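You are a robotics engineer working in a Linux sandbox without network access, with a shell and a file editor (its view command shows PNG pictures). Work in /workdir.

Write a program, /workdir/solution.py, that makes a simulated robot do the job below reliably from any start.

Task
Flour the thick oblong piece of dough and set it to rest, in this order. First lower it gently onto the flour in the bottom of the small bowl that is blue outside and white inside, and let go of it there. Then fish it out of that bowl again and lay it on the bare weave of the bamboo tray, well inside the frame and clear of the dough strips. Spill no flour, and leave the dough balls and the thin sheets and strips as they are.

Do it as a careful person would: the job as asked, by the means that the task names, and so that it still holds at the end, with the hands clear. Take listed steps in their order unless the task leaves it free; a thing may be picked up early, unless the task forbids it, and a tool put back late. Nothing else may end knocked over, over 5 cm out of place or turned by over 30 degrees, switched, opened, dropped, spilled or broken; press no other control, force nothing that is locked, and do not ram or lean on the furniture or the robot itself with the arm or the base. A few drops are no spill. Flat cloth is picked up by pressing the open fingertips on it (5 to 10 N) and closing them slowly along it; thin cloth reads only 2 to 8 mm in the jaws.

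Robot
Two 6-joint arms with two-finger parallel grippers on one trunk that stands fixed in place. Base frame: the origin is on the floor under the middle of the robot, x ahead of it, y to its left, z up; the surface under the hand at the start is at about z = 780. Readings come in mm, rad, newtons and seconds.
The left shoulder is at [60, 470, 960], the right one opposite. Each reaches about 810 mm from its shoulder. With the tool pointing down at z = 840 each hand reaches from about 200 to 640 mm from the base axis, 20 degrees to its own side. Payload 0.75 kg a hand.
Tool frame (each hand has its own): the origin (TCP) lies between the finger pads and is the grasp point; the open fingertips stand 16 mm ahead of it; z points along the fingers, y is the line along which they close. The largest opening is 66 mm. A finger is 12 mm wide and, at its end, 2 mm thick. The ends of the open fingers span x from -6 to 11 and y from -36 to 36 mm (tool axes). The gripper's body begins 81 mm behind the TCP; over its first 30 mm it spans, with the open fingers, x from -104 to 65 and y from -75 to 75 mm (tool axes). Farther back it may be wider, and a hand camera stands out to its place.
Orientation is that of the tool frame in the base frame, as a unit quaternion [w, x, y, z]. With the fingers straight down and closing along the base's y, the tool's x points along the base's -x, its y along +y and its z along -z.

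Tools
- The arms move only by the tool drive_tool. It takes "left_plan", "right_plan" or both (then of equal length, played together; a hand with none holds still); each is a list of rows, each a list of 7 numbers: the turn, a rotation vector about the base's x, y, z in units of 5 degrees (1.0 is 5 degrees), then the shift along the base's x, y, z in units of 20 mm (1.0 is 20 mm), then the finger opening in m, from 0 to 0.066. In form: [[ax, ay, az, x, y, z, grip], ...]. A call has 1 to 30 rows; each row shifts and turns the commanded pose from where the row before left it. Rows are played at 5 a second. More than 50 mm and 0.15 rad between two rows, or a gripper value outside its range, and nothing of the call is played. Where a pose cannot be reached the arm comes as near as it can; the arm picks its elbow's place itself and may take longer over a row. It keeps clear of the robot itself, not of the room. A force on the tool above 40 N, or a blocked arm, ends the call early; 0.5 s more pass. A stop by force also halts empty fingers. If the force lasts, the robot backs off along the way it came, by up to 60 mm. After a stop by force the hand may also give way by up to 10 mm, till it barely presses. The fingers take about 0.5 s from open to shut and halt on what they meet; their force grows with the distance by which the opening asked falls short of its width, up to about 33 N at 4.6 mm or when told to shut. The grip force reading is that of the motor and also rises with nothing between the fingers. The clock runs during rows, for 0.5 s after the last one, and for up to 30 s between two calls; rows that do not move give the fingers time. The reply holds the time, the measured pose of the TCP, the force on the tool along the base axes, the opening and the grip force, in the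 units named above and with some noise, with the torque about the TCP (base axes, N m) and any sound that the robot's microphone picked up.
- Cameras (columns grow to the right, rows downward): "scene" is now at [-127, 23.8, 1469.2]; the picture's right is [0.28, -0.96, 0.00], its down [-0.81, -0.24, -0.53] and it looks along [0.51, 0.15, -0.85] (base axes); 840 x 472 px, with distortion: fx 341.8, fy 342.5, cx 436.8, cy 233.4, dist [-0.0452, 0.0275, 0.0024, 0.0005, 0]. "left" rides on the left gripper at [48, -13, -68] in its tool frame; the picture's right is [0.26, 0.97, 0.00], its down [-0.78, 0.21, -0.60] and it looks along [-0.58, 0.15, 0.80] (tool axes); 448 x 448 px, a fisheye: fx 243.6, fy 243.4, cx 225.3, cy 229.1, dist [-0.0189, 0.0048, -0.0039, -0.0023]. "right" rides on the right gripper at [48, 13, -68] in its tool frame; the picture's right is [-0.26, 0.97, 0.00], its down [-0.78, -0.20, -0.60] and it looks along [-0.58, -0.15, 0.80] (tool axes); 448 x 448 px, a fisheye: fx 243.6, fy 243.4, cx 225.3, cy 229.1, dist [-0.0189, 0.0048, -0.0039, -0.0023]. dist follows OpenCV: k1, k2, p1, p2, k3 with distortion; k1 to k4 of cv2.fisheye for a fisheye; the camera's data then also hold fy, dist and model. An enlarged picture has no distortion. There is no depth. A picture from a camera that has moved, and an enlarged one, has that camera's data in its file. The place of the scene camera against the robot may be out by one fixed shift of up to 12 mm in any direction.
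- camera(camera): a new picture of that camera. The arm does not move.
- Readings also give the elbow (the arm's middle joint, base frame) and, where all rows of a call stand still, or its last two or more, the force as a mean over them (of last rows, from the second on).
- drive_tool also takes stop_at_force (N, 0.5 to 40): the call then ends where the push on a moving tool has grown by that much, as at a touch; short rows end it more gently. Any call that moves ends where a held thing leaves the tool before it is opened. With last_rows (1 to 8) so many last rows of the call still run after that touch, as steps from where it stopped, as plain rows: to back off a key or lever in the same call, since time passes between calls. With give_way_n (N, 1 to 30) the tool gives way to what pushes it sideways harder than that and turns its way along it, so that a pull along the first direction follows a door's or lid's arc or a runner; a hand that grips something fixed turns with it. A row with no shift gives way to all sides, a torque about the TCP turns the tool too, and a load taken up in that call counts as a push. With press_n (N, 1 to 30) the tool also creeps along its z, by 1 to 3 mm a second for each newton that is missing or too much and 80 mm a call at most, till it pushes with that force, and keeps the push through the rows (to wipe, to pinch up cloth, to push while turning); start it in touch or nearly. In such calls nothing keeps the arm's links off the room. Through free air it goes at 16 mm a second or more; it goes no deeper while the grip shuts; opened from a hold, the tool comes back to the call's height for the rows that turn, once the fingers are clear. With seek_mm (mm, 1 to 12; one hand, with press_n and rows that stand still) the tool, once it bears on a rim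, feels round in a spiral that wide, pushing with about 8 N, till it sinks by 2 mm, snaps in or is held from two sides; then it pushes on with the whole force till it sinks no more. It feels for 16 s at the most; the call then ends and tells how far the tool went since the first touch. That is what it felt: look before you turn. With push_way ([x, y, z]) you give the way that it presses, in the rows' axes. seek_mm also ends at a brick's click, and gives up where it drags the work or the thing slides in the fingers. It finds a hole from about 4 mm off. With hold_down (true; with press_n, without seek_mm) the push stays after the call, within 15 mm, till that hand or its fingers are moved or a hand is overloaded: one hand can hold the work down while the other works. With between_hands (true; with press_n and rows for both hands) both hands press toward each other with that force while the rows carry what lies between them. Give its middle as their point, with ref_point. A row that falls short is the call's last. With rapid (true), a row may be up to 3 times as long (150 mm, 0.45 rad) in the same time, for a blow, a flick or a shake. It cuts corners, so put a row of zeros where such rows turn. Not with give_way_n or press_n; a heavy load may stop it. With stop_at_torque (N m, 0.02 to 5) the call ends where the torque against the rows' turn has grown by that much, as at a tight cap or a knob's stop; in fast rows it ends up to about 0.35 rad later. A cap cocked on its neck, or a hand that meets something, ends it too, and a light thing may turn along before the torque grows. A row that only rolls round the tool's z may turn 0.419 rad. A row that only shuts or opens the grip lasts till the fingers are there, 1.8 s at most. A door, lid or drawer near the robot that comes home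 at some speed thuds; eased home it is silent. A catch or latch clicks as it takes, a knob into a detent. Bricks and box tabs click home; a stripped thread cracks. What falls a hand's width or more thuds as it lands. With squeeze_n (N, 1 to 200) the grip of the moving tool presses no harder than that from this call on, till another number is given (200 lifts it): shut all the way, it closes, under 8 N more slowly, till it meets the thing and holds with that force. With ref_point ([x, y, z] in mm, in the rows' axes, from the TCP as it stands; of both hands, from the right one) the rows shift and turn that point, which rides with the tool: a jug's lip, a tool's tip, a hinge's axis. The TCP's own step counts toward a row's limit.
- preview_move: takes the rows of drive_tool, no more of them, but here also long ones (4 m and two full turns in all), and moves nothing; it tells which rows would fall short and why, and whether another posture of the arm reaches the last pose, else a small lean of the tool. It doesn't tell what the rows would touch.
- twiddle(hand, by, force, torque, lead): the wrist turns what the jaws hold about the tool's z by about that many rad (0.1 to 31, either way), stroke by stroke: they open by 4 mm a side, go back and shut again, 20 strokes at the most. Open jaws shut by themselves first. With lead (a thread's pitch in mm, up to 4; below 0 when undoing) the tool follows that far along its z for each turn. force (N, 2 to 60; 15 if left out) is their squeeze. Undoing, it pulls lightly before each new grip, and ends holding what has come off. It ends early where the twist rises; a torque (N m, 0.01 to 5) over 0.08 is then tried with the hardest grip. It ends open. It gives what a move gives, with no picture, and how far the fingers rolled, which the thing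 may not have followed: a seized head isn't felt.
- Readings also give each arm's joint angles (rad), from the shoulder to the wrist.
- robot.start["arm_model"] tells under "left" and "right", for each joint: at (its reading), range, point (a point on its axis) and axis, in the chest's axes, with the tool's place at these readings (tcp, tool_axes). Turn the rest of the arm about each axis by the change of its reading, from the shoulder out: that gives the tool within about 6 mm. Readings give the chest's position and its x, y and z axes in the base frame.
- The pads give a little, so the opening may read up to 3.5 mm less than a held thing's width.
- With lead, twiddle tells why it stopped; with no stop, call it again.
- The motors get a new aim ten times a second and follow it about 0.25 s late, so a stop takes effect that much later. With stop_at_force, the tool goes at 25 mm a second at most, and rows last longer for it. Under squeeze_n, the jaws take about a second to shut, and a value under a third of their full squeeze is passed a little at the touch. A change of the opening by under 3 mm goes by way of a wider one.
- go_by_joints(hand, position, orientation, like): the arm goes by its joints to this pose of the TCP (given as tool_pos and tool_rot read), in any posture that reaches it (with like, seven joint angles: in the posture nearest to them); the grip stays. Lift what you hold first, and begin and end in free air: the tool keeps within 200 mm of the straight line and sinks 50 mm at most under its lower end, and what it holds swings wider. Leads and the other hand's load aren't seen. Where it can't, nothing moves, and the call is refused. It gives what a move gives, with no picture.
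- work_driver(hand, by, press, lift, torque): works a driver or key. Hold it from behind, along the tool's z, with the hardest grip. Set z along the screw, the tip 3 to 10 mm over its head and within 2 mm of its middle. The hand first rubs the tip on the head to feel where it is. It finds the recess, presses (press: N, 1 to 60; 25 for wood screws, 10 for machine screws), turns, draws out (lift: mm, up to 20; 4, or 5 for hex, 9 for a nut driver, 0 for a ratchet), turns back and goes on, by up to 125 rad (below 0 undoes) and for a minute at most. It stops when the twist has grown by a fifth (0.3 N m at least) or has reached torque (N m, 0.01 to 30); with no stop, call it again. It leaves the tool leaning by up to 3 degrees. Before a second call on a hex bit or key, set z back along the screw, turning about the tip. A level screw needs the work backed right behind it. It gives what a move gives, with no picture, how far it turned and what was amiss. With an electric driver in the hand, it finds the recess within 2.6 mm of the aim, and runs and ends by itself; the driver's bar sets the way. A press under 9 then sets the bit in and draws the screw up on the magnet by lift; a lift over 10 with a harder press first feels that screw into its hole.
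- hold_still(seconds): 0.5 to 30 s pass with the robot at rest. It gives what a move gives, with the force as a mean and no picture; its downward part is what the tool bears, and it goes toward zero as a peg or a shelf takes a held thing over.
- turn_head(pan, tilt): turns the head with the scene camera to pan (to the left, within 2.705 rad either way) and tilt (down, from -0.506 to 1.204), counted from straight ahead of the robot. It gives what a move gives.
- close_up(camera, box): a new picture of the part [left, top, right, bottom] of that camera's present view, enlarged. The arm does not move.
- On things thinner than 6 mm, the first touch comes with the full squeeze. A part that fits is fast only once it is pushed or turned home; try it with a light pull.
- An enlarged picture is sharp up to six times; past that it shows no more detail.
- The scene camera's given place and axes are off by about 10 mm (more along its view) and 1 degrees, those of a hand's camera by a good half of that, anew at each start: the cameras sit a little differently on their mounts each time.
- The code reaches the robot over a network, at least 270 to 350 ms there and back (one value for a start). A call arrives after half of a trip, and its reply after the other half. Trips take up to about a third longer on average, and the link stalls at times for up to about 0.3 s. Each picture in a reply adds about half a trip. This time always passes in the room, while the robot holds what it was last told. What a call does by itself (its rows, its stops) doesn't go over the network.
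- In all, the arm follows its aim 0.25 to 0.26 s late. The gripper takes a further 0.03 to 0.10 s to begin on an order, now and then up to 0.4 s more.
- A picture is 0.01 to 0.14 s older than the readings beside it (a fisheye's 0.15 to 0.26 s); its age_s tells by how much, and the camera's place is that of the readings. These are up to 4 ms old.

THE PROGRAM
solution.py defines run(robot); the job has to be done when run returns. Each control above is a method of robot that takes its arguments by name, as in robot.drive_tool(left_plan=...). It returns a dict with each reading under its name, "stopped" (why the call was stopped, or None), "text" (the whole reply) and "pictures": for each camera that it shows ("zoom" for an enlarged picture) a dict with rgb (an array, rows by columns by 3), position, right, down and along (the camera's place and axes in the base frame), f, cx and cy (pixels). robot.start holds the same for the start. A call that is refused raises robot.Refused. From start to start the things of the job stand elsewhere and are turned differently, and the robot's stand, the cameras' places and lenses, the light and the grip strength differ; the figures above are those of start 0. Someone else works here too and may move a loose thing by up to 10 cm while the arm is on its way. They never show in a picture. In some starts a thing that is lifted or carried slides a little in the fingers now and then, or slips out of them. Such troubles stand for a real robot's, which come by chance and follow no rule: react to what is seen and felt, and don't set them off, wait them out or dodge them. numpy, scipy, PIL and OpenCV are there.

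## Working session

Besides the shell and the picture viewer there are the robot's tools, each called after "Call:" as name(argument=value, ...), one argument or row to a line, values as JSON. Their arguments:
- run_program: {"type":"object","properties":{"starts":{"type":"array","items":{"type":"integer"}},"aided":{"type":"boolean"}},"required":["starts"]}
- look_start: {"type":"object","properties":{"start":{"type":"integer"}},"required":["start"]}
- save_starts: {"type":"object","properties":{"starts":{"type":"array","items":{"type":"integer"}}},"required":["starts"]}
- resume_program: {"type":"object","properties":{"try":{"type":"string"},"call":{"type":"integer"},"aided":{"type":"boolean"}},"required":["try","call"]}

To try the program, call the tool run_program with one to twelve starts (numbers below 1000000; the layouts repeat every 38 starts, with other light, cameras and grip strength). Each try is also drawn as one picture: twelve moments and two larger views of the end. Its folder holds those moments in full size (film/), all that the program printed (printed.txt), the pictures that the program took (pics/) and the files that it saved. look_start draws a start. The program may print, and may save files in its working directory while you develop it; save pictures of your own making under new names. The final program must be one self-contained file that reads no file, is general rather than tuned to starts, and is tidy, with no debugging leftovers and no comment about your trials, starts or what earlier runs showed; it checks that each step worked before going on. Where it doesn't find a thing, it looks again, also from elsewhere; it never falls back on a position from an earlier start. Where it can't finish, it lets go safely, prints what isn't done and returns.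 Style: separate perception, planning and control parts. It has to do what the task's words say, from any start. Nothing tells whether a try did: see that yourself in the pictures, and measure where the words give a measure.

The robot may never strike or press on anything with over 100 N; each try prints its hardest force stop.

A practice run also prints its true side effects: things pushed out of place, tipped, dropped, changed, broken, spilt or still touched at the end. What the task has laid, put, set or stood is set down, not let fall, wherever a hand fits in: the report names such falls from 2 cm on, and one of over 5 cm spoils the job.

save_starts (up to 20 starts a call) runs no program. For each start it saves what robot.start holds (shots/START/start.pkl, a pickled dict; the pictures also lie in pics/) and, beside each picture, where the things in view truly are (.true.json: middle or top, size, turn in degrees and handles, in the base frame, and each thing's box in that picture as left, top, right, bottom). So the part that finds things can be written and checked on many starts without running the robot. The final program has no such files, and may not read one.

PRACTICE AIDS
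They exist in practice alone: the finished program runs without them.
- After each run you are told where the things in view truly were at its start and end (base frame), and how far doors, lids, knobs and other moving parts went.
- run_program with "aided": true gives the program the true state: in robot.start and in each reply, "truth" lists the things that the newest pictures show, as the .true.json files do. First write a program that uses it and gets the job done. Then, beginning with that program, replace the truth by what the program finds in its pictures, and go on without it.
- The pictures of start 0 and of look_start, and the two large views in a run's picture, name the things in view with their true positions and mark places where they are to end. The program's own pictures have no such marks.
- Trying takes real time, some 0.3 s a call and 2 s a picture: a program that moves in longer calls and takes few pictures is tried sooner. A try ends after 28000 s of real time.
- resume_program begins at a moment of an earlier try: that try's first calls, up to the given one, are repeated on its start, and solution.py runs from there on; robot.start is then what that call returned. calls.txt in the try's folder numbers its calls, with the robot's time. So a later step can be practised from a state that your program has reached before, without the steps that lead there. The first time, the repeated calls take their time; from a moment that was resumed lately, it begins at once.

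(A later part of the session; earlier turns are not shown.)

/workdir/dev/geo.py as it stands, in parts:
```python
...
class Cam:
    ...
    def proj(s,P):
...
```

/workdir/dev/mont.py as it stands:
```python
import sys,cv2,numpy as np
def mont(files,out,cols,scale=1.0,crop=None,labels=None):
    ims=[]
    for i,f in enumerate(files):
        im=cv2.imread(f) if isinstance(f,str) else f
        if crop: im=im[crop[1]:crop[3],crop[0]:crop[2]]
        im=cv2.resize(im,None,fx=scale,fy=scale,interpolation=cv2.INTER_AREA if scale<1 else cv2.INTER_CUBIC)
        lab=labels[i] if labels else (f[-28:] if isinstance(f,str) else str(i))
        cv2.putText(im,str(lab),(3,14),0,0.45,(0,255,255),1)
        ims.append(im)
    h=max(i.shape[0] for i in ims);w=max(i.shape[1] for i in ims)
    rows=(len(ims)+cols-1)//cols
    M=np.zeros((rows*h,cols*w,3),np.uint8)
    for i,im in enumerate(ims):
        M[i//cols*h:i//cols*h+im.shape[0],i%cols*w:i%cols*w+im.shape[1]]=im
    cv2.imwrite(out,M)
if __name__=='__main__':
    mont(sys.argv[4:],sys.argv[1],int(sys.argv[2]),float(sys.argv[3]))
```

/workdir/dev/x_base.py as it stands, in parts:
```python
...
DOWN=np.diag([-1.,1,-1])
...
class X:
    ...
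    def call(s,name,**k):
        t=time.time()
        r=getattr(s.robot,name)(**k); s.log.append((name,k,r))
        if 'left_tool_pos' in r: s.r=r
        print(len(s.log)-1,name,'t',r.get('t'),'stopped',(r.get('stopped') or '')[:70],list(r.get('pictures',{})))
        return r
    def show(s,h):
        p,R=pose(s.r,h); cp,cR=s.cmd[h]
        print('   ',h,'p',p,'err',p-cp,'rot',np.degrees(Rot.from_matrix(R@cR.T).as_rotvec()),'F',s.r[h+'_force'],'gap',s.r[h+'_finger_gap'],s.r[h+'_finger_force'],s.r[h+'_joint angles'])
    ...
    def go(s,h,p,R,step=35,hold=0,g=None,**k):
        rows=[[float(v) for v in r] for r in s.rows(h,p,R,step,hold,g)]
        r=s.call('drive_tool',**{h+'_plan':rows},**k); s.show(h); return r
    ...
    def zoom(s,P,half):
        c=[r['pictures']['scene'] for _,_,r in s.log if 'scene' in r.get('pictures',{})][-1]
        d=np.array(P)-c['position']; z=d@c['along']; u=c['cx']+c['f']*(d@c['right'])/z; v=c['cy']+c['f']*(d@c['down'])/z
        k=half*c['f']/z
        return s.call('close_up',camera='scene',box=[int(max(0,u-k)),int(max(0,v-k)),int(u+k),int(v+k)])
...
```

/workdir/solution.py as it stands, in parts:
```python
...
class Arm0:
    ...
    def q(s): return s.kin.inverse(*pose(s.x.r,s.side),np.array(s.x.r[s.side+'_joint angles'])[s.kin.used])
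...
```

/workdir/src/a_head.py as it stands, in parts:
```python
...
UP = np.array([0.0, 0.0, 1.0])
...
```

```bash
cd /workdir; grep -h "err\|lean\|stopped [a-z]" runs/010_start0/printed.txt runs/010_start19/printed.txt | sed 's/  */ /g' | cut -c1-180
```

```text
 l [ 298.5 599.7 1050.1] err [-1.5 -0.3 0.1] rot [-0.8 -0.1 -0.2] way [-1 1 1 0 -1 -1] lag [ 8 17 5 -12 -11 13] reach 398
 r [ 298. -519.8 1064.9] err [-2. 0.2 4.9] rot [-0.2 0.1 0.3] way [-1 1 -1 0 1 -1] lag [ -6 21 -1 7 -13 0] reach 390
 r [ 372.1 -195.5 917.4] err [-4.9 -0.5 1.4] rot [-1.1 -0.2 -0.4] way [ 1 1 -1 0 -1 1] lag [-14 27 -9 23 -32 -23] reach 447
 r [ 431.5 -171.1 892.2] err [ 4.5 -6.1 -3.8] rot [-0.9 -0.6 0.2] way [-1 1 -1 1 1 -1] lag [ -9 21 -13 24 -11 -18] reach 495
 r [ 426.4 -166.7 855.4] err [-0.6 -1.7 -0.6] rot [-0.5 -0.3 0.2] way [ 0 1 1 1 -1 0] lag [ -7 25 -2 31 -20 -17] reach 485
 r [ 425.9 -165.8 825.4] err [-1.1 -0.8 -0.6] rot [-0.4 -0.1 0. ] way [ 0 1 1 1 -1 0] lag [-12 26 -5 36 -21 -25] reach 481
 r [ 429.4 -163.1 907. ] err [2.4 1.9 1. ] rot [ 0.4 0.1 -0.3] way [ 0 -1 -1 0 1 0] lag [ -8 -24 -7 28 -14 -20] reach 502
lean 26.433555222412693
 r [261.2 108.3 919. ] err [ 1.4 -1.4 -5.3] rot [-1. 0.2 -0.2] way [ 1 1 -1 0 -1 1] lag [ -3 7 0 31 -39 -19] reach 548
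 r [278.7 167.7 916.5] err [-3.7 -8.2 12.2] rot [-0.5 -0.4 0.2] way [ 0 1 -1 -1 1 1] lag [ -6 -33 73 36 -63 -24] reach 605
 r [281.9 178.1 878.1] err [-0.5 2.2 3.8] rot [0.7 0.1 0.2] way [ 0 1 0 1 -1 -1] lag [ -8 -31 79 34 -70 -25] reach 605
 r [285. 179. 890.6] err [ 2.6 3.1 16.3] rot [ 1.3 -0.8 -0.2] way [0 0 1 0 0 0] lag [ -7 25 -161 26 83 3] reach 606
 r [287.7 196.4 943.7] err [ 5.3 20.5 69.4] rot [ 9.4 -3.7 -0.3] way [ 0 -1 1 0 -1 -1] lag [-13 -29 -25 41 -24 -29] reach 606
 r [284.8 183.8 847.8] err [ 2.4 7.9 13.5] rot [ 2.2 -0.9 0.3] way [ 0 1 0 1 0 -1] lag [-10 -4 -12 35 -22 -24] reach 602
 r [282.7 174.4 927.5] err [ 0.3 -1.5 13.2] rot [ 2.6 -1.3 0.1] way [ 0 0 0 -1 0 0] lag [ -9 -65 75 33 -71 -28] reach 604
 r [ 346.6 -331.5 1050.5] err [17.2 5.6 36.2] rot [ 1.8 -6.5 -1.1] way [-1 -1 0 1 1 -1] lag [-13 -9 15 30 -6 -41] reach 372
lean 0.0
 l [236.9 240.7 926.3] err [-3.1 2.4 0.3] rot [-0.5 0.5 0.3] way [ 1 1 -1 -1 -1 -1] lag [ 17 30 -27 -18 -8 15] reach 334
 l [281. 179.9 904.5] err [-2. -3.1 -1.5] rot [0.2 0.5 0. ] way [ 0 1 -1 -1 0 0] lag [ 9 17 -15 -21 -3 16] reach 394
 l [279.2 182.9 876.2] err [-3.8 -0.1 0.2] rot [ 0.3 0.2 -0.3] way [ 0 1 1 0 -1 0] lag [ 1 22 -3 -18 -14 10] reach 381
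 l [281.8 179.3 875.8] err [-1.2 -3.7 -0.2] rot [-0.3 0.2 -0.2] way [0 0 0 0 0 0] lag [ 4 16 -14 -20 -12 15] reach 383
 l [281.2 180. 876.1] err [-1.8 -3. 0.1] rot [-0.3 0.2 -0.2] way [0 0 0 0 0 0] lag [ 4 -23 1 -27 -4 18] reach 382
 l [281.6 181.8 834.4] err [-1.4 -1.2 -1.6] rot [-0.1 0.1 -0.3] way [ 0 1 1 0 -1 0] lag [ 6 18 -3 -22 -8 23] reach 371
 l [281.6 181.9 917.8] err [-1.4 -1.1 1.8] rot [ 0. 0. -0.2] way [ 0 -1 -1 0 1 0] lag [ 5 -21 -18 -20 -4 18] reach 396
 l [421.8 428.3 914.5] err [ 1.8 -3.7 -1.5] rot [ 0. 0.6 -0.2] way [-1 1 -1 0 1 -1] lag [ 1 5 -3 -22 -14 9] reach 398
 l [645.8 454.8 899.2] err [-4.2 2.8 -6.8] rot [ 0.7 -0.6 0.8] way [-1 1 -1 0 1 1] lag [ 3 73 -156 -8 79 3] reach 601
 l [649.7 453.5 839.3] err [-0.3 1.5 -6.7] rot [ 0.5 0.6 -0.1] way [ 0 1 1 1 -1 -1] lag [ 4 41 -92 -3 43 2] reach 597
 l [643.2 451.8 917.7] err [-6.8 -0.2 1.7] rot [-0. -0.6 -0.1] way [ 0 -1 -1 0 1 0] lag [ 3 37 -170 -4 87 7] reach 603
 l [ 300. 599.2 1054.5] err [ 0. -0.8 4.5] rot [-1.5 0.5 -0.2] way [-1 1 -1 0 -1 -1] lag [ 8 4 13 -15 -39 13] reach 404
 r [ 300.7 -519.2 1064.8] err [0.7 0.8 4.8] rot [-0.5 0. 0.3] way [-1 0 -1 0 1 0] lag [-14 14 5 11 -9 -8] reach 391
 r [ 424.3 -299.5 914. ] err [-2.7 -4.5 -2. ] rot [-1.1 0.2 -0.6] way [ 1 1 -1 0 -1 1] lag [ -6 19 -12 23 -19 -17] reach 433
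 r [ 477.1 -268.8 892.6] err [ 0.1 -3.8 -3.4] rot [-1.3 -0.2 0.5] way [ 1 1 -1 1 1 0] lag [ -8 14 -15 28 -5 -21] reach 483
 r [ 476.5 -265.4 855.6] err [-0.5 -0.4 -0.4] rot [-0.2 0. 0.2] way [ 0 1 1 1 -1 0] lag [-13 15 2 26 -16 -19] reach 474
 r [ 476.7 -265.9 825.6] err [-0.3 -0.9 -0.4] rot [-0. -0.2 0. ] way [ 0 1 1 0 -1 0] lag [-12 18 -4 27 -10 -17] reach 468
 r [ 479.2 -264.6 908.4] err [2.2 0.4 2.4] rot [ 0.2 -0.2 -0.3] way [ 0 -1 -1 0 1 0] lag [ -8 -25 -11 24 -3 -19] reach 489
lean 0.0
 r [ 386.9 -157.5 927.2] err [ 1.4 -0. 1.2] rot [-0.3 0. 0.2] way [ 1 -1 -1 0 1 1] lag [ -7 -30 -2 23 -13 -11] reach 483
 r [ 435.1 -109.5 901.8] err [-0.9 -0.5 -4.2] rot [-0.5 0.5 0. ] way [ 0 1 -1 0 1 0] lag [ -8 4 -2 25 -16 -12] reach 542
 r [ 435.3 -109. 874.5] err [-0.7 0. -1.5] rot [-0.2 0.2 0.1] way [ 0 1 1 0 -1 0] lag [-10 3 15 25 -27 -13] reach 534
 r [ 435. -109.1 874.2] err [-1. -0.1 -1.8] rot [ 0. 0.2 -0.1] way [0 0 0 0 0 0] lag [-12 -39 7 23 -23 -14] reach 533
 r [ 436.9 -109.8 877.7] err [ 0.9 -0.8 1.7] rot [ 0.2 -0.1 -0.2] way [0 0 0 0 0 0] lag [ -9 -34 -5 14 -14 -15] reach 534
 r [ 436.4 -110.7 836.4] err [ 0.4 -1.7 0.4] rot [-0. -0.3 -0.2] way [ 0 1 1 0 -1 0] lag [ -6 10 4 20 -18 -17] reach 525
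 r [ 436.4 -107.2 915.9] err [ 0.4 1.8 -0.1] rot [ 0.2 -0.2 0.3] way [ 0 -1 -1 0 1 0] lag [ -9 -36 -7 25 -7 -13] reach 545
 r [ 328.9 -326.8 1024.6] err [-1.1 3.2 8.6] rot [ 0.7 -0.6 0.2] way [-1 -1 1 0 1 -1] lag [-20 -23 27 17 -22 -20] reach 401
lean 26.465197122015372
 l [386.3 -46. 917.6] err [-6.3 -0.5 -6.7] rot [1.4 0.1 0.2] way [ 1 1 -1 -1 1 -1] lag [ -3 -4 9 15 -38 -12] reach 547
 l [425.2 -97.1 918.7] err [-5.6 7.1 14.4] rot [0.3 0. 0.1] way [-1 1 -1 1 1 -1] lag [ -9 -37 73 24 -70 -11] reach 605
 l [ 431.9 -106.1 877. ] err [ 1.1 -1.9 2.7] rot [-0.6 -0.2 0.2] way [ 0 1 0 0 -1 1] lag [ -8 -53 112 19 -93 -5] reach 605
 l [ 434.6 -109.2 906.8] err [ 3.8 -5. 32.5] rot [-2.9 -1.7 -0. ] way [ 0 -1 1 0 -1 0] lag [ -6 -67 123 14 -97 -4] reach 605
 l [428. -98.7 843.3] err [ -2.8 5.5 -31. ] rot [ 2.8 1.5 -0.1] way [0 1 1 0 0 0] lag [ -4 -80 125 15 -100 0] reach 605
 l [427.5 -99.1 836.1] err [-3.3 5.1 1.8] rot [0.6 0.2 0. ] way [ 0 -1 1 0 -1 1] lag [ -5 -68 45 20 -73 -11] reach 596
 l [ 430.3 -105.7 894.5] err [ -0.5 -1.5 -19.8] rot [-0.7 -0.7 -0.6] way [ 0 -1 1 1 -1 0] lag [ -9 -146 131 26 -62 -3] reach 606
 l [399.2 338.5 878.5] err [-20.8 5.5 -37.5] rot [-4.4 -0.3 -0.7] way [-1 -1 1 -1 1 1] lag [ 24 -115 -53 -71 127 85] reach 377
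 l [671.7 352.9 910. ] err [-24.1 -0.1 4.6] rot [ 0.2 -2.9 2.3] way [-1 1 -1 -1 1 1] lag [ 1 108 -387 -18 311 2] reach 580
 l [684.9 353.4 844. ] err [-10.9 0.4 -1.4] rot [-0. -0.3 0.2] way [-1 1 -1 1 1 -1] lag [ 1 125 -426 -11 327 -2] reach 588
 l [664.9 357.8 915.4] err [-30.9 4.8 -0. ] rot [-0.8 -1.3 -0.1] way [ 0 -1 0 0 1 -1] lag [ 2 60 -355 -17 301 6] reach 578
```

```bash
cd /workdir; cat >> dev/geo.py <<'E'
def log(run): return pickle.load(open(f'/workdir/runs/{run}/log.pkl','rb'))
def pics(L,cam): return [(i,r['pictures'][cam]) for i,(n,k,r) in enumerate(L) if cam in r.get('pictures',{})]
E
cd dev; python3 - <<'E'
from geo import *
from mont import mont
L=log('010_start14')
print([k for k in L[4][2].keys()])
P=pics(L,'right')[1:]+pics(L,'left')[1:]
mont([p['rgb'][...,::-1].copy() for i,p in P],'/tmp/m.png',6,0.7,labels=[i for i,p in P])
P=pics(L,'zoom'); print([(p['rgb'].shape,p['f']) for i,p in P],[L[i][1] for i,p in P])
mont([p['rgb'][...,::-1].copy() for i,p in P],'/tmp/m2.png',3,0.75,labels=[i for i,p in P])
E
```

```text
['stopped', 'text', 'taken', 'truth', 'pictures']
[((475, 840, 3), 1566.2), ((475, 840, 3), 1465.0), ((475, 840, 3), 1508.9), ((475, 840, 3), 733.6), ((475, 840, 3), 2201.0), ((475, 840, 3), 2201.0)] [{'camera': 'scene', 'box': [508, 214, 603, 309]}, {'camera': 'scene', 'box': [449, 220, 551, 322]}, {'camera': 'scene', 'box': [306, 125, 405, 223]}, {'camera': 'scene', 'box': [325, 131, 527, 334]}, {'camera': 'scene', 'box': [472, 216, 540, 284]}, {'camera': 'scene', 'box': [472, 216, 540, 284]}]
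```

View /tmp/m.png

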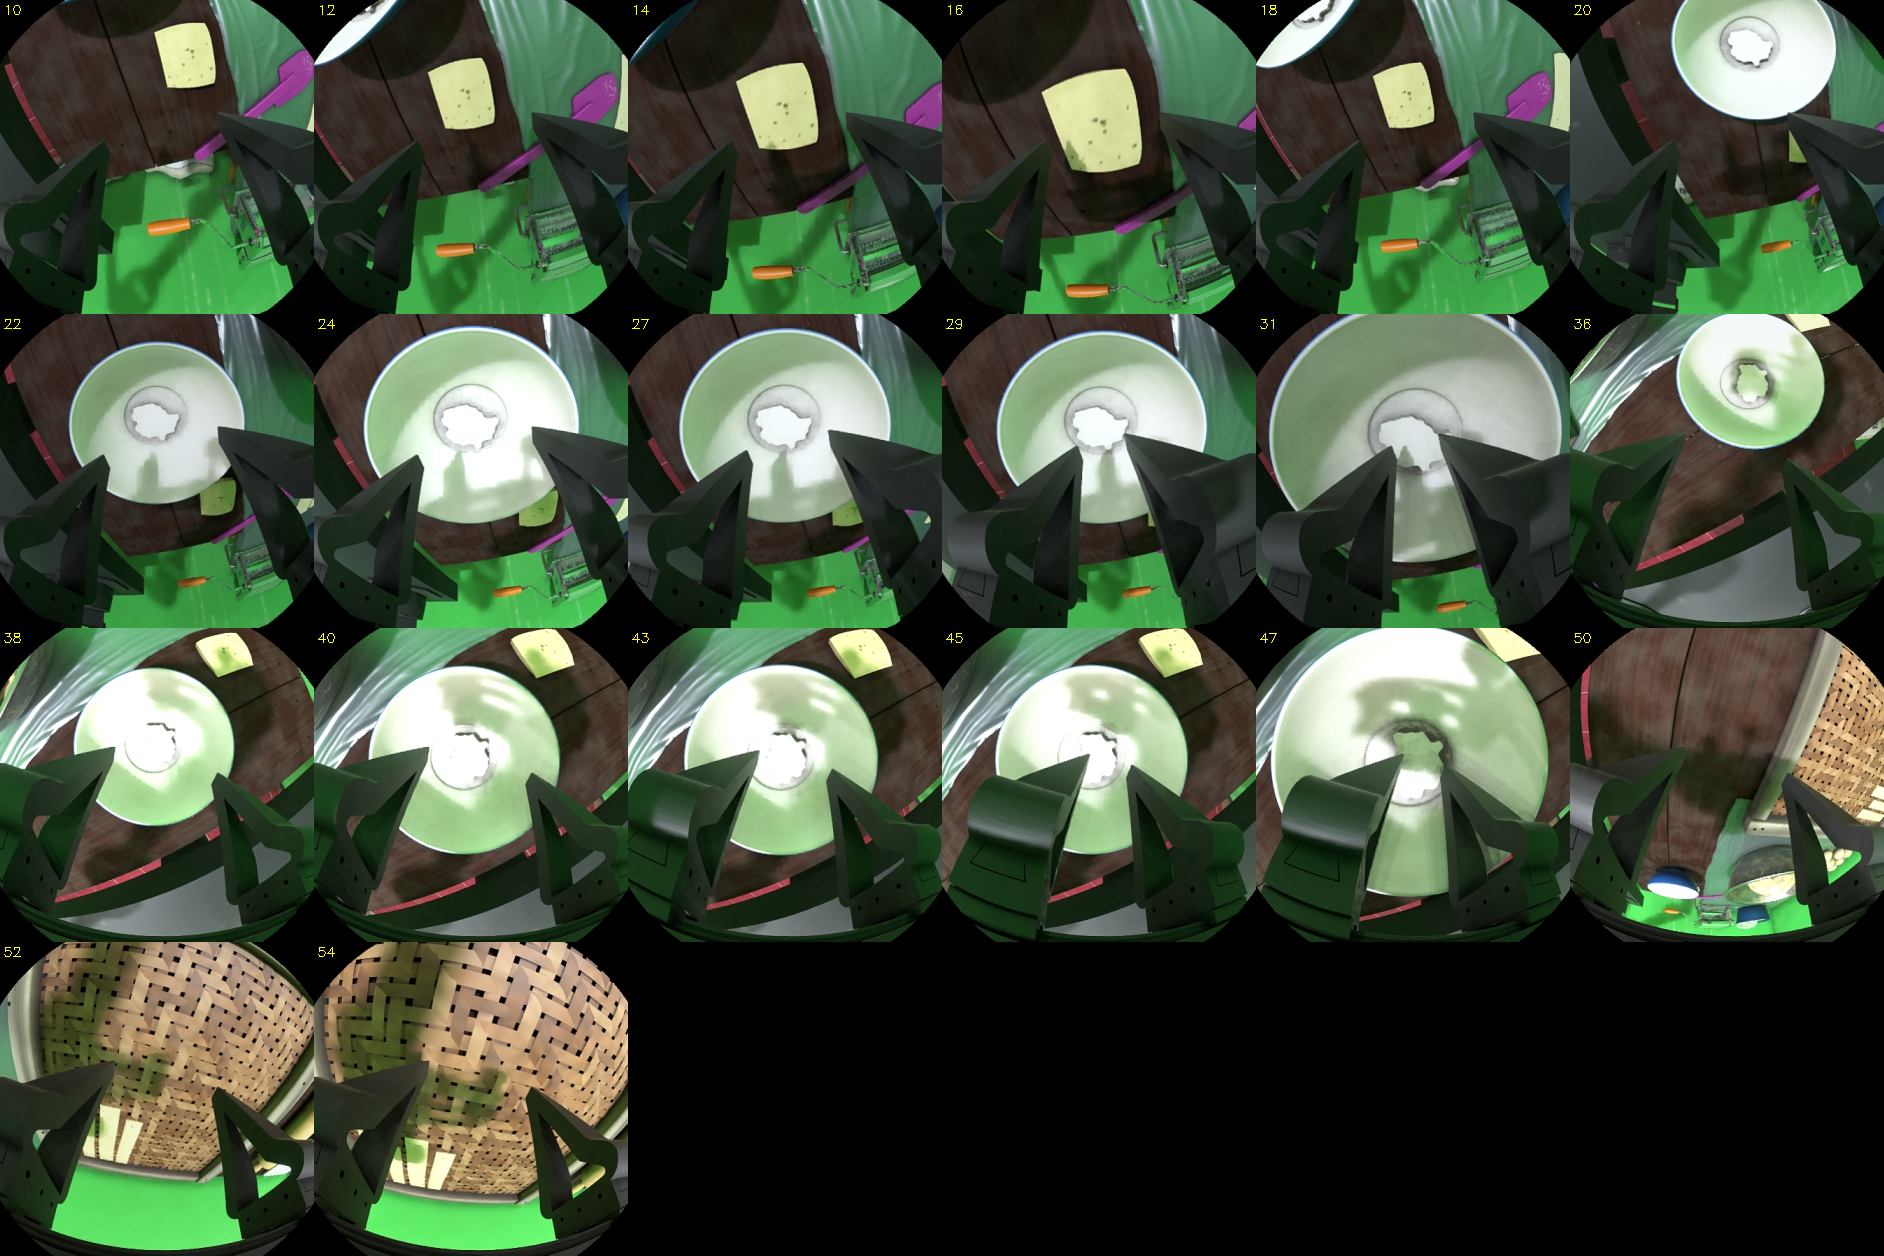

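View /tmp/m2.png

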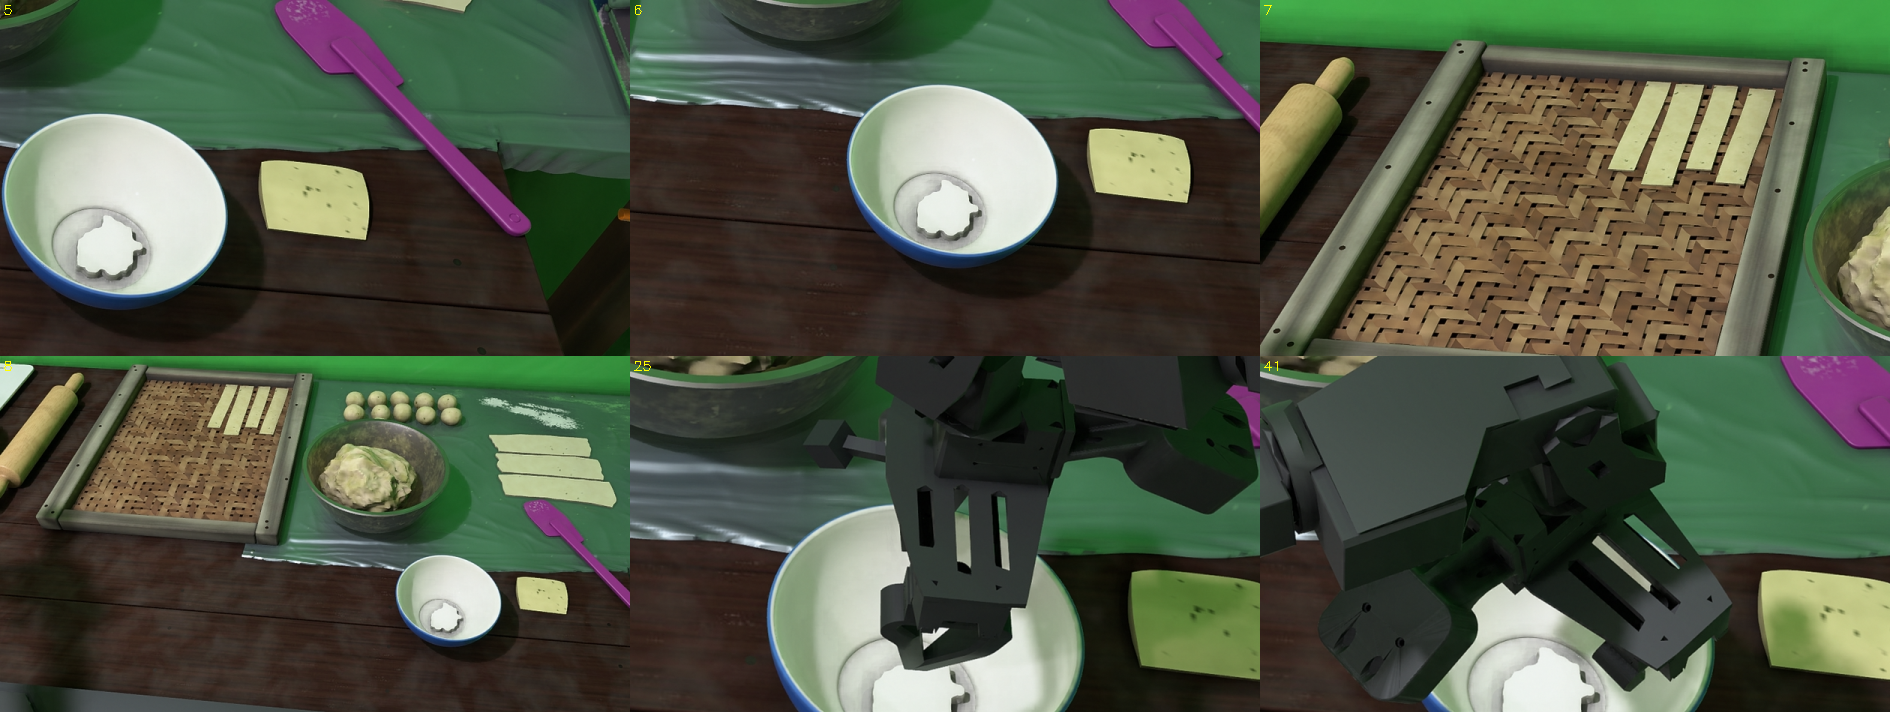

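```bash
cd /workdir; cat > dev/x6.py <<'E'
def main(x):
    x.call('turn_head',pan=-0.4,tilt=0.6)
    x.go('left',[300,600,1050],DOWN)
    c=x.call('camera',camera='scene')['pictures']['scene']['position']
    P=np.array([380,-250,1080.]); los=(P-c)/np.linalg.norm(P-c)
    side=np.cross(UP,los); side/=np.linalg.norm(side); dn=np.cross(side,los); dn*=-np.sign(dn[2])
    z=(side*0.8+dn*0.6)
    for k in range(4):
        w=np.cross(z,los)
        xx=[los,w,-w,-los][k]
        R=np.array([xx,np.cross(z,xx),z]).T; q=Rot.from_matrix(R).as_quat(); p=P+40*z
        try: x.call('go_by_joints',hand='right',position=p.tolist(),orientation=[q[3],*q[:3]],like=x.r['right_joint angles'])
        except Exception as e: print(e); continue
        x.cmd['right']=(p,R); x.show('right'); x.zoom(P,110)
    x.call('turn_head',pan=2.0,tilt=0.0)
    print('\n'*3000)
E
cat src/a_head.py dev/x_base.py dev/x6.py > solution.py
```

```text
(no output)
```

Call:
run_program(
  starts=[14],
  aided=true,
)

```text
start 14: the program ran to its end; ended at 26 s after 12 calls; force stops 0; side effects: none; picture: runs/011_start14/film.png
truly, at the start (base frame, mm): flattened dough piece middle [427.0, -265.0, 784.0]; cereal bowl middle [361.0, -108.0, 814.0], turned 54.0 degrees; bamboo tray middle [730.0, 372.0, 796.0], turned -90.0 degrees; dough lump middle [616.0, 24.0, 827.0]; floury dough bowl middle [608.0, 8.0, 827.0], turned -90.0 degrees; purple spatula middle [522.0, -346.0, 784.0], turned -151.0 degrees
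truly, at the end (base frame, mm): flattened dough piece middle [427.0, -265.0, 784.0]; cereal bowl middle [361.0, -108.0, 814.0], turned 54.0 degrees; bamboo tray middle [730.0, 372.0, 796.0], turned -90.0 degrees; purple spatula middle [522.0, -346.0, 784.0], turned -151.0 degrees; floury dough bowl middle [608.0, 8.0, 827.0], turned -90.0 degrees; pasta machine crank middle [503.0, -545.0, 871.0], turned to -0.0 degrees (shut 0.0, open 360.0); dough lump middle [616.0, 24.0, 827.0]; dough sheet middle [676.0, -335.0, 782.0]
truly, parts that move: pasta machine crank turns from 0 (shut) to 360 (open) degrees: -0 at the start, -0 to -0 on the way, -0 at the end
```

```bash
cd /workdir/dev; cat >> geo.py <<'E'
def pose(r,h):
    q=r[h+'_tool_rot']; return np.array(r[h+'_tool_pos'],float),Rot.from_quat(list(q[1:])+[q[0]]).as_matrix()
def last(L,i):
    while 'left_tool_pos' not in L[i][2]: i-=1
    return L[i][2]
E
python3 - <<'E'
from geo import *
from mont import mont
L=log('011_start14'); ims=[]
for i,p in pics(L,'zoom'):
    t,R=pose(last(L,i),'right'); C=Cam(p); los=(t-C.p)/np.linalg.norm(t-C.p)
    ax=1 if abs(los@R[:,0])>0.7 else 0
    Z,A=np.meshgrid(np.arange(-130,30,.25),np.arange(-115,115,.25),indexing='ij')
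    uv=C.proj(t+A[...,None]*R[:,ax]+Z[...,None]*R[:,2]).astype(np.float32)
    o=cv2.remap(C.rgb,uv[...,0],uv[...,1],1)[...,::-1]; o=(255*(o/255.)**0.6).astype(np.uint8).copy()
    g=o.copy()
    for a in range(-100,101,20): cv2.line(g,((a+115)*4,0),((a+115)*4,640),(0,0,255)); cv2.putText(o,str(a),((a+115)*4,630),0,.45,(255,255,255))
    for z in range(-120,30,20): cv2.line(g,(0,(z+130)*4),(920,(z+130)*4),(0,0,255)); cv2.putText(o,str(z),(0,(z+130)*4),0,.45,(255,255,255))
    ims.append(cv2.addWeighted(o,.7,g,.3,0)); print('xy'[ax],R.T@los)
mont(ims,'/tmp/m.png',2)
E
```

```text
y [ 1.   -0.02  0.07]
x [-0.01 -1.    0.06]
x [0.02 1.   0.08]
y [-1.    0.02  0.07]
```

View /tmp/m.png

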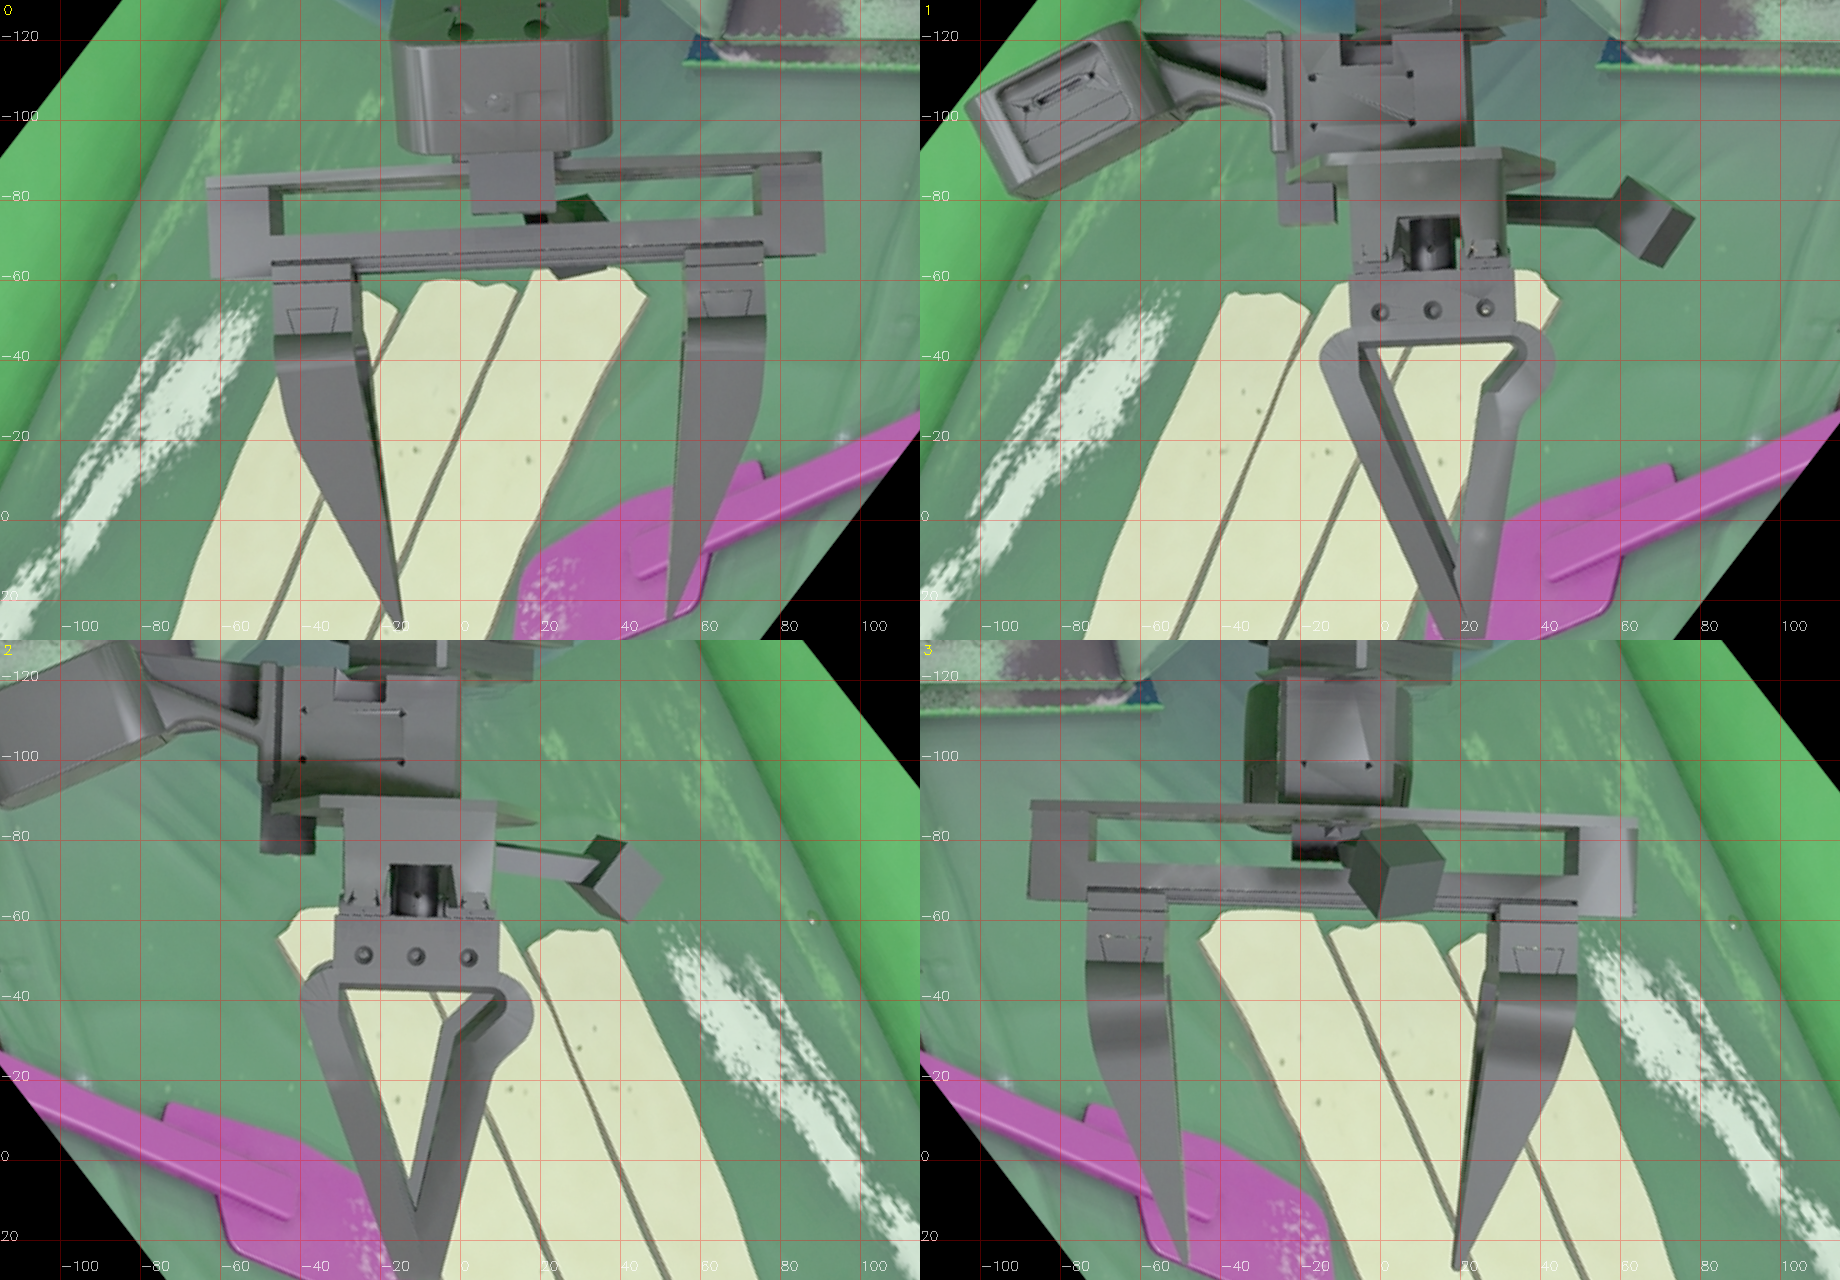

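```bash
cd /workdir/dev; python3 - <<'E'
from geo import *
from mont import mont
L=log('005_start2'); C=Cam(L[11][2]['pictures']['right']); b=np.array([328,-4,780.])
d=b-C.p; d[2]=0; print(C.p,np.linalg.norm(d)); d/=np.linalg.norm(d); s=np.cross(d,[0,0,1])
Z,A=np.meshgrid(np.arange(120,-30,-.2),np.arange(-95,95,.2)-28,indexing='ij')
uv=C.proj(b+A[...,None]*s+Z[...,None]*[0,0,1]).astype(np.float32)
o=cv2.remap(C.rgb,uv[...,0],uv[...,1],2)[...,::-1]; o=(255*(o/255.)**0.45).astype(np.uint8).copy(); g=o.copy()
for a in range(0,950,50): cv2.line(g,(a,0),(a,750),(0,0,255))
for a in range(0,750,50): cv2.line(g,(0,a),(950,a),(0,0,255))
o=cv2.addWeighted(o,.8,g,.2,0)
L=log('010_start14'); im=L[24][2]['pictures']['right']['rgb'][80:448,30:430,::-1]; im=(255*(im/255.)**0.5).astype(np.uint8)
mont([o,cv2.resize(im,None,fx=2,fy=2,interpolation=2)],'/tmp/m.png',2)
E
```

```text
[ 415.9 -316.3  864.6] 324.4344309718067
```

View /tmp/m.png

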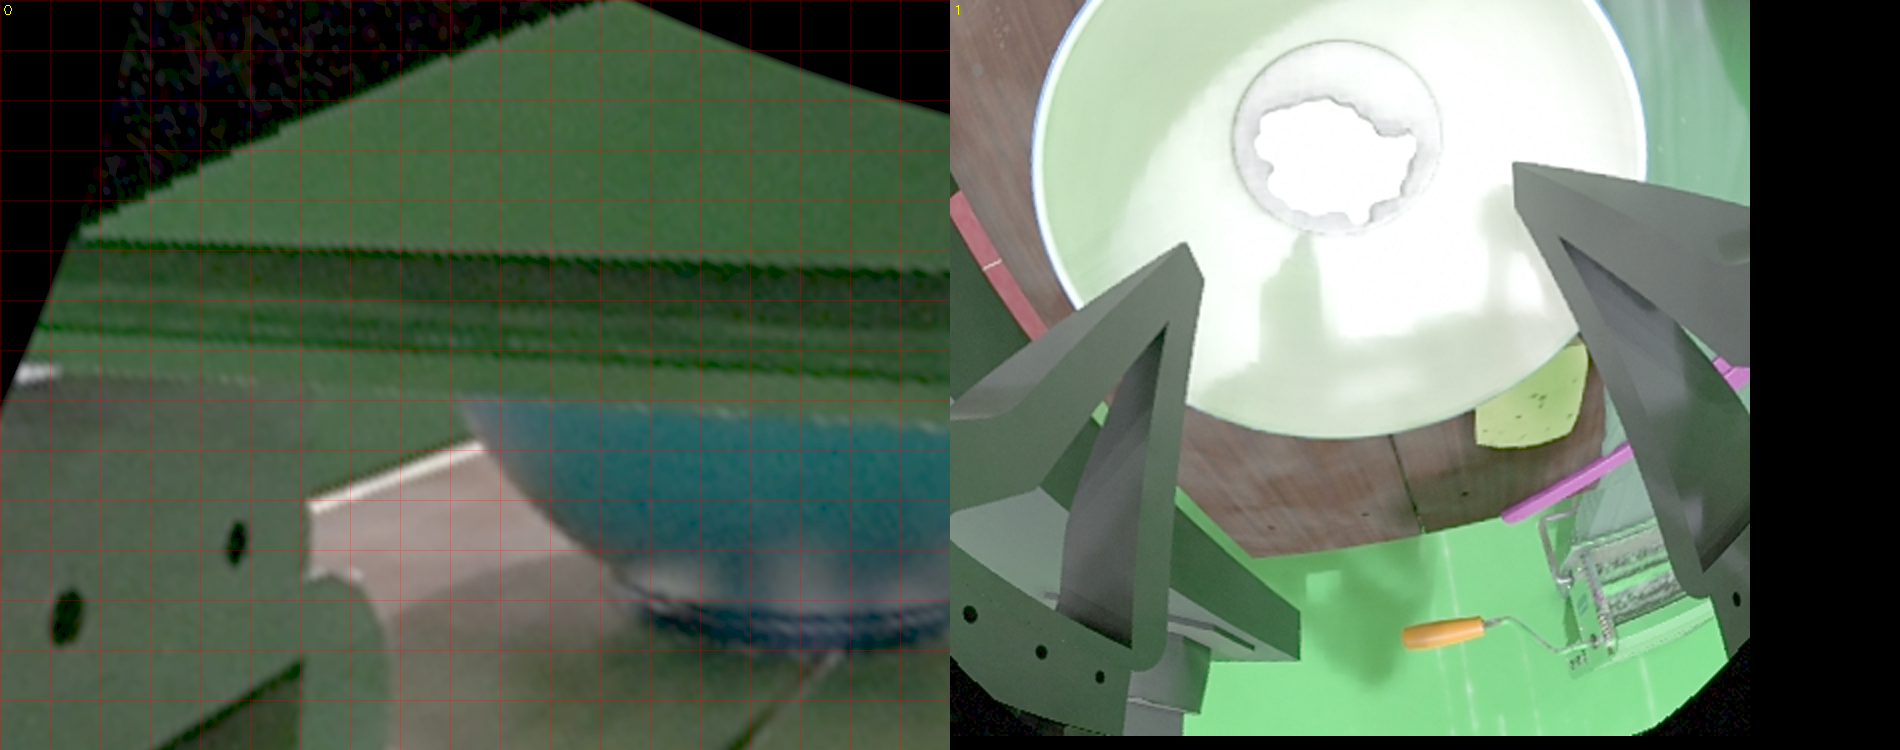

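```bash
cd /workdir/dev; cat > bp.py <<'E'
from geo import *
from mont import mont
import sys
L=log('005_start2'); C=Cam(L[9][2]['pictures']['right']); b=np.array([328,-4,780.])
d=b-C.p; d[2]=0; d/=np.linalg.norm(d); s=np.cross(d,[0,0,1]); b=b+s*float(sys.argv[1])+d*float(sys.argv[2])+[0,0,float(sys.argv[3])]
d=b-C.p; d[2]=0; d/=np.linalg.norm(d); s=np.cross(d,[0,0,1])
Z,A=np.meshgrid(np.arange(100,-30,-.2),np.arange(-95,95,.2),indexing='ij')
uv=C.proj(b+A[...,None]*s+Z[...,None]*[0,0,1]).astype(np.float32)
o=cv2.remap(C.rgb,uv[...,0],uv[...,1],2)[...,::-1]; o=(255*(o/255.)**0.5).astype(np.uint8).copy()
for r,z in[(38,0),(40,7),(50,16),(58,26),(65,38),(70.5,52),(74.5,68)]:
    a=np.linspace(0,2*np.pi,100); P=b+np.c_[r*np.cos(a),r*np.sin(a),z+0*a]; v=P-C.p; Q=C.p+v*(((b-C.p)@d)/(v@d))[:,None]-b
    cv2.polylines(o,[np.c_[(Q@s+95)*5,(100-Q[:,2])*5].astype(np.int32)],True,(0,0,255))
cv2.imwrite('/tmp/m.png',o)
E
python3 bp.py 42 -5 0
```

```text
(no output)
```

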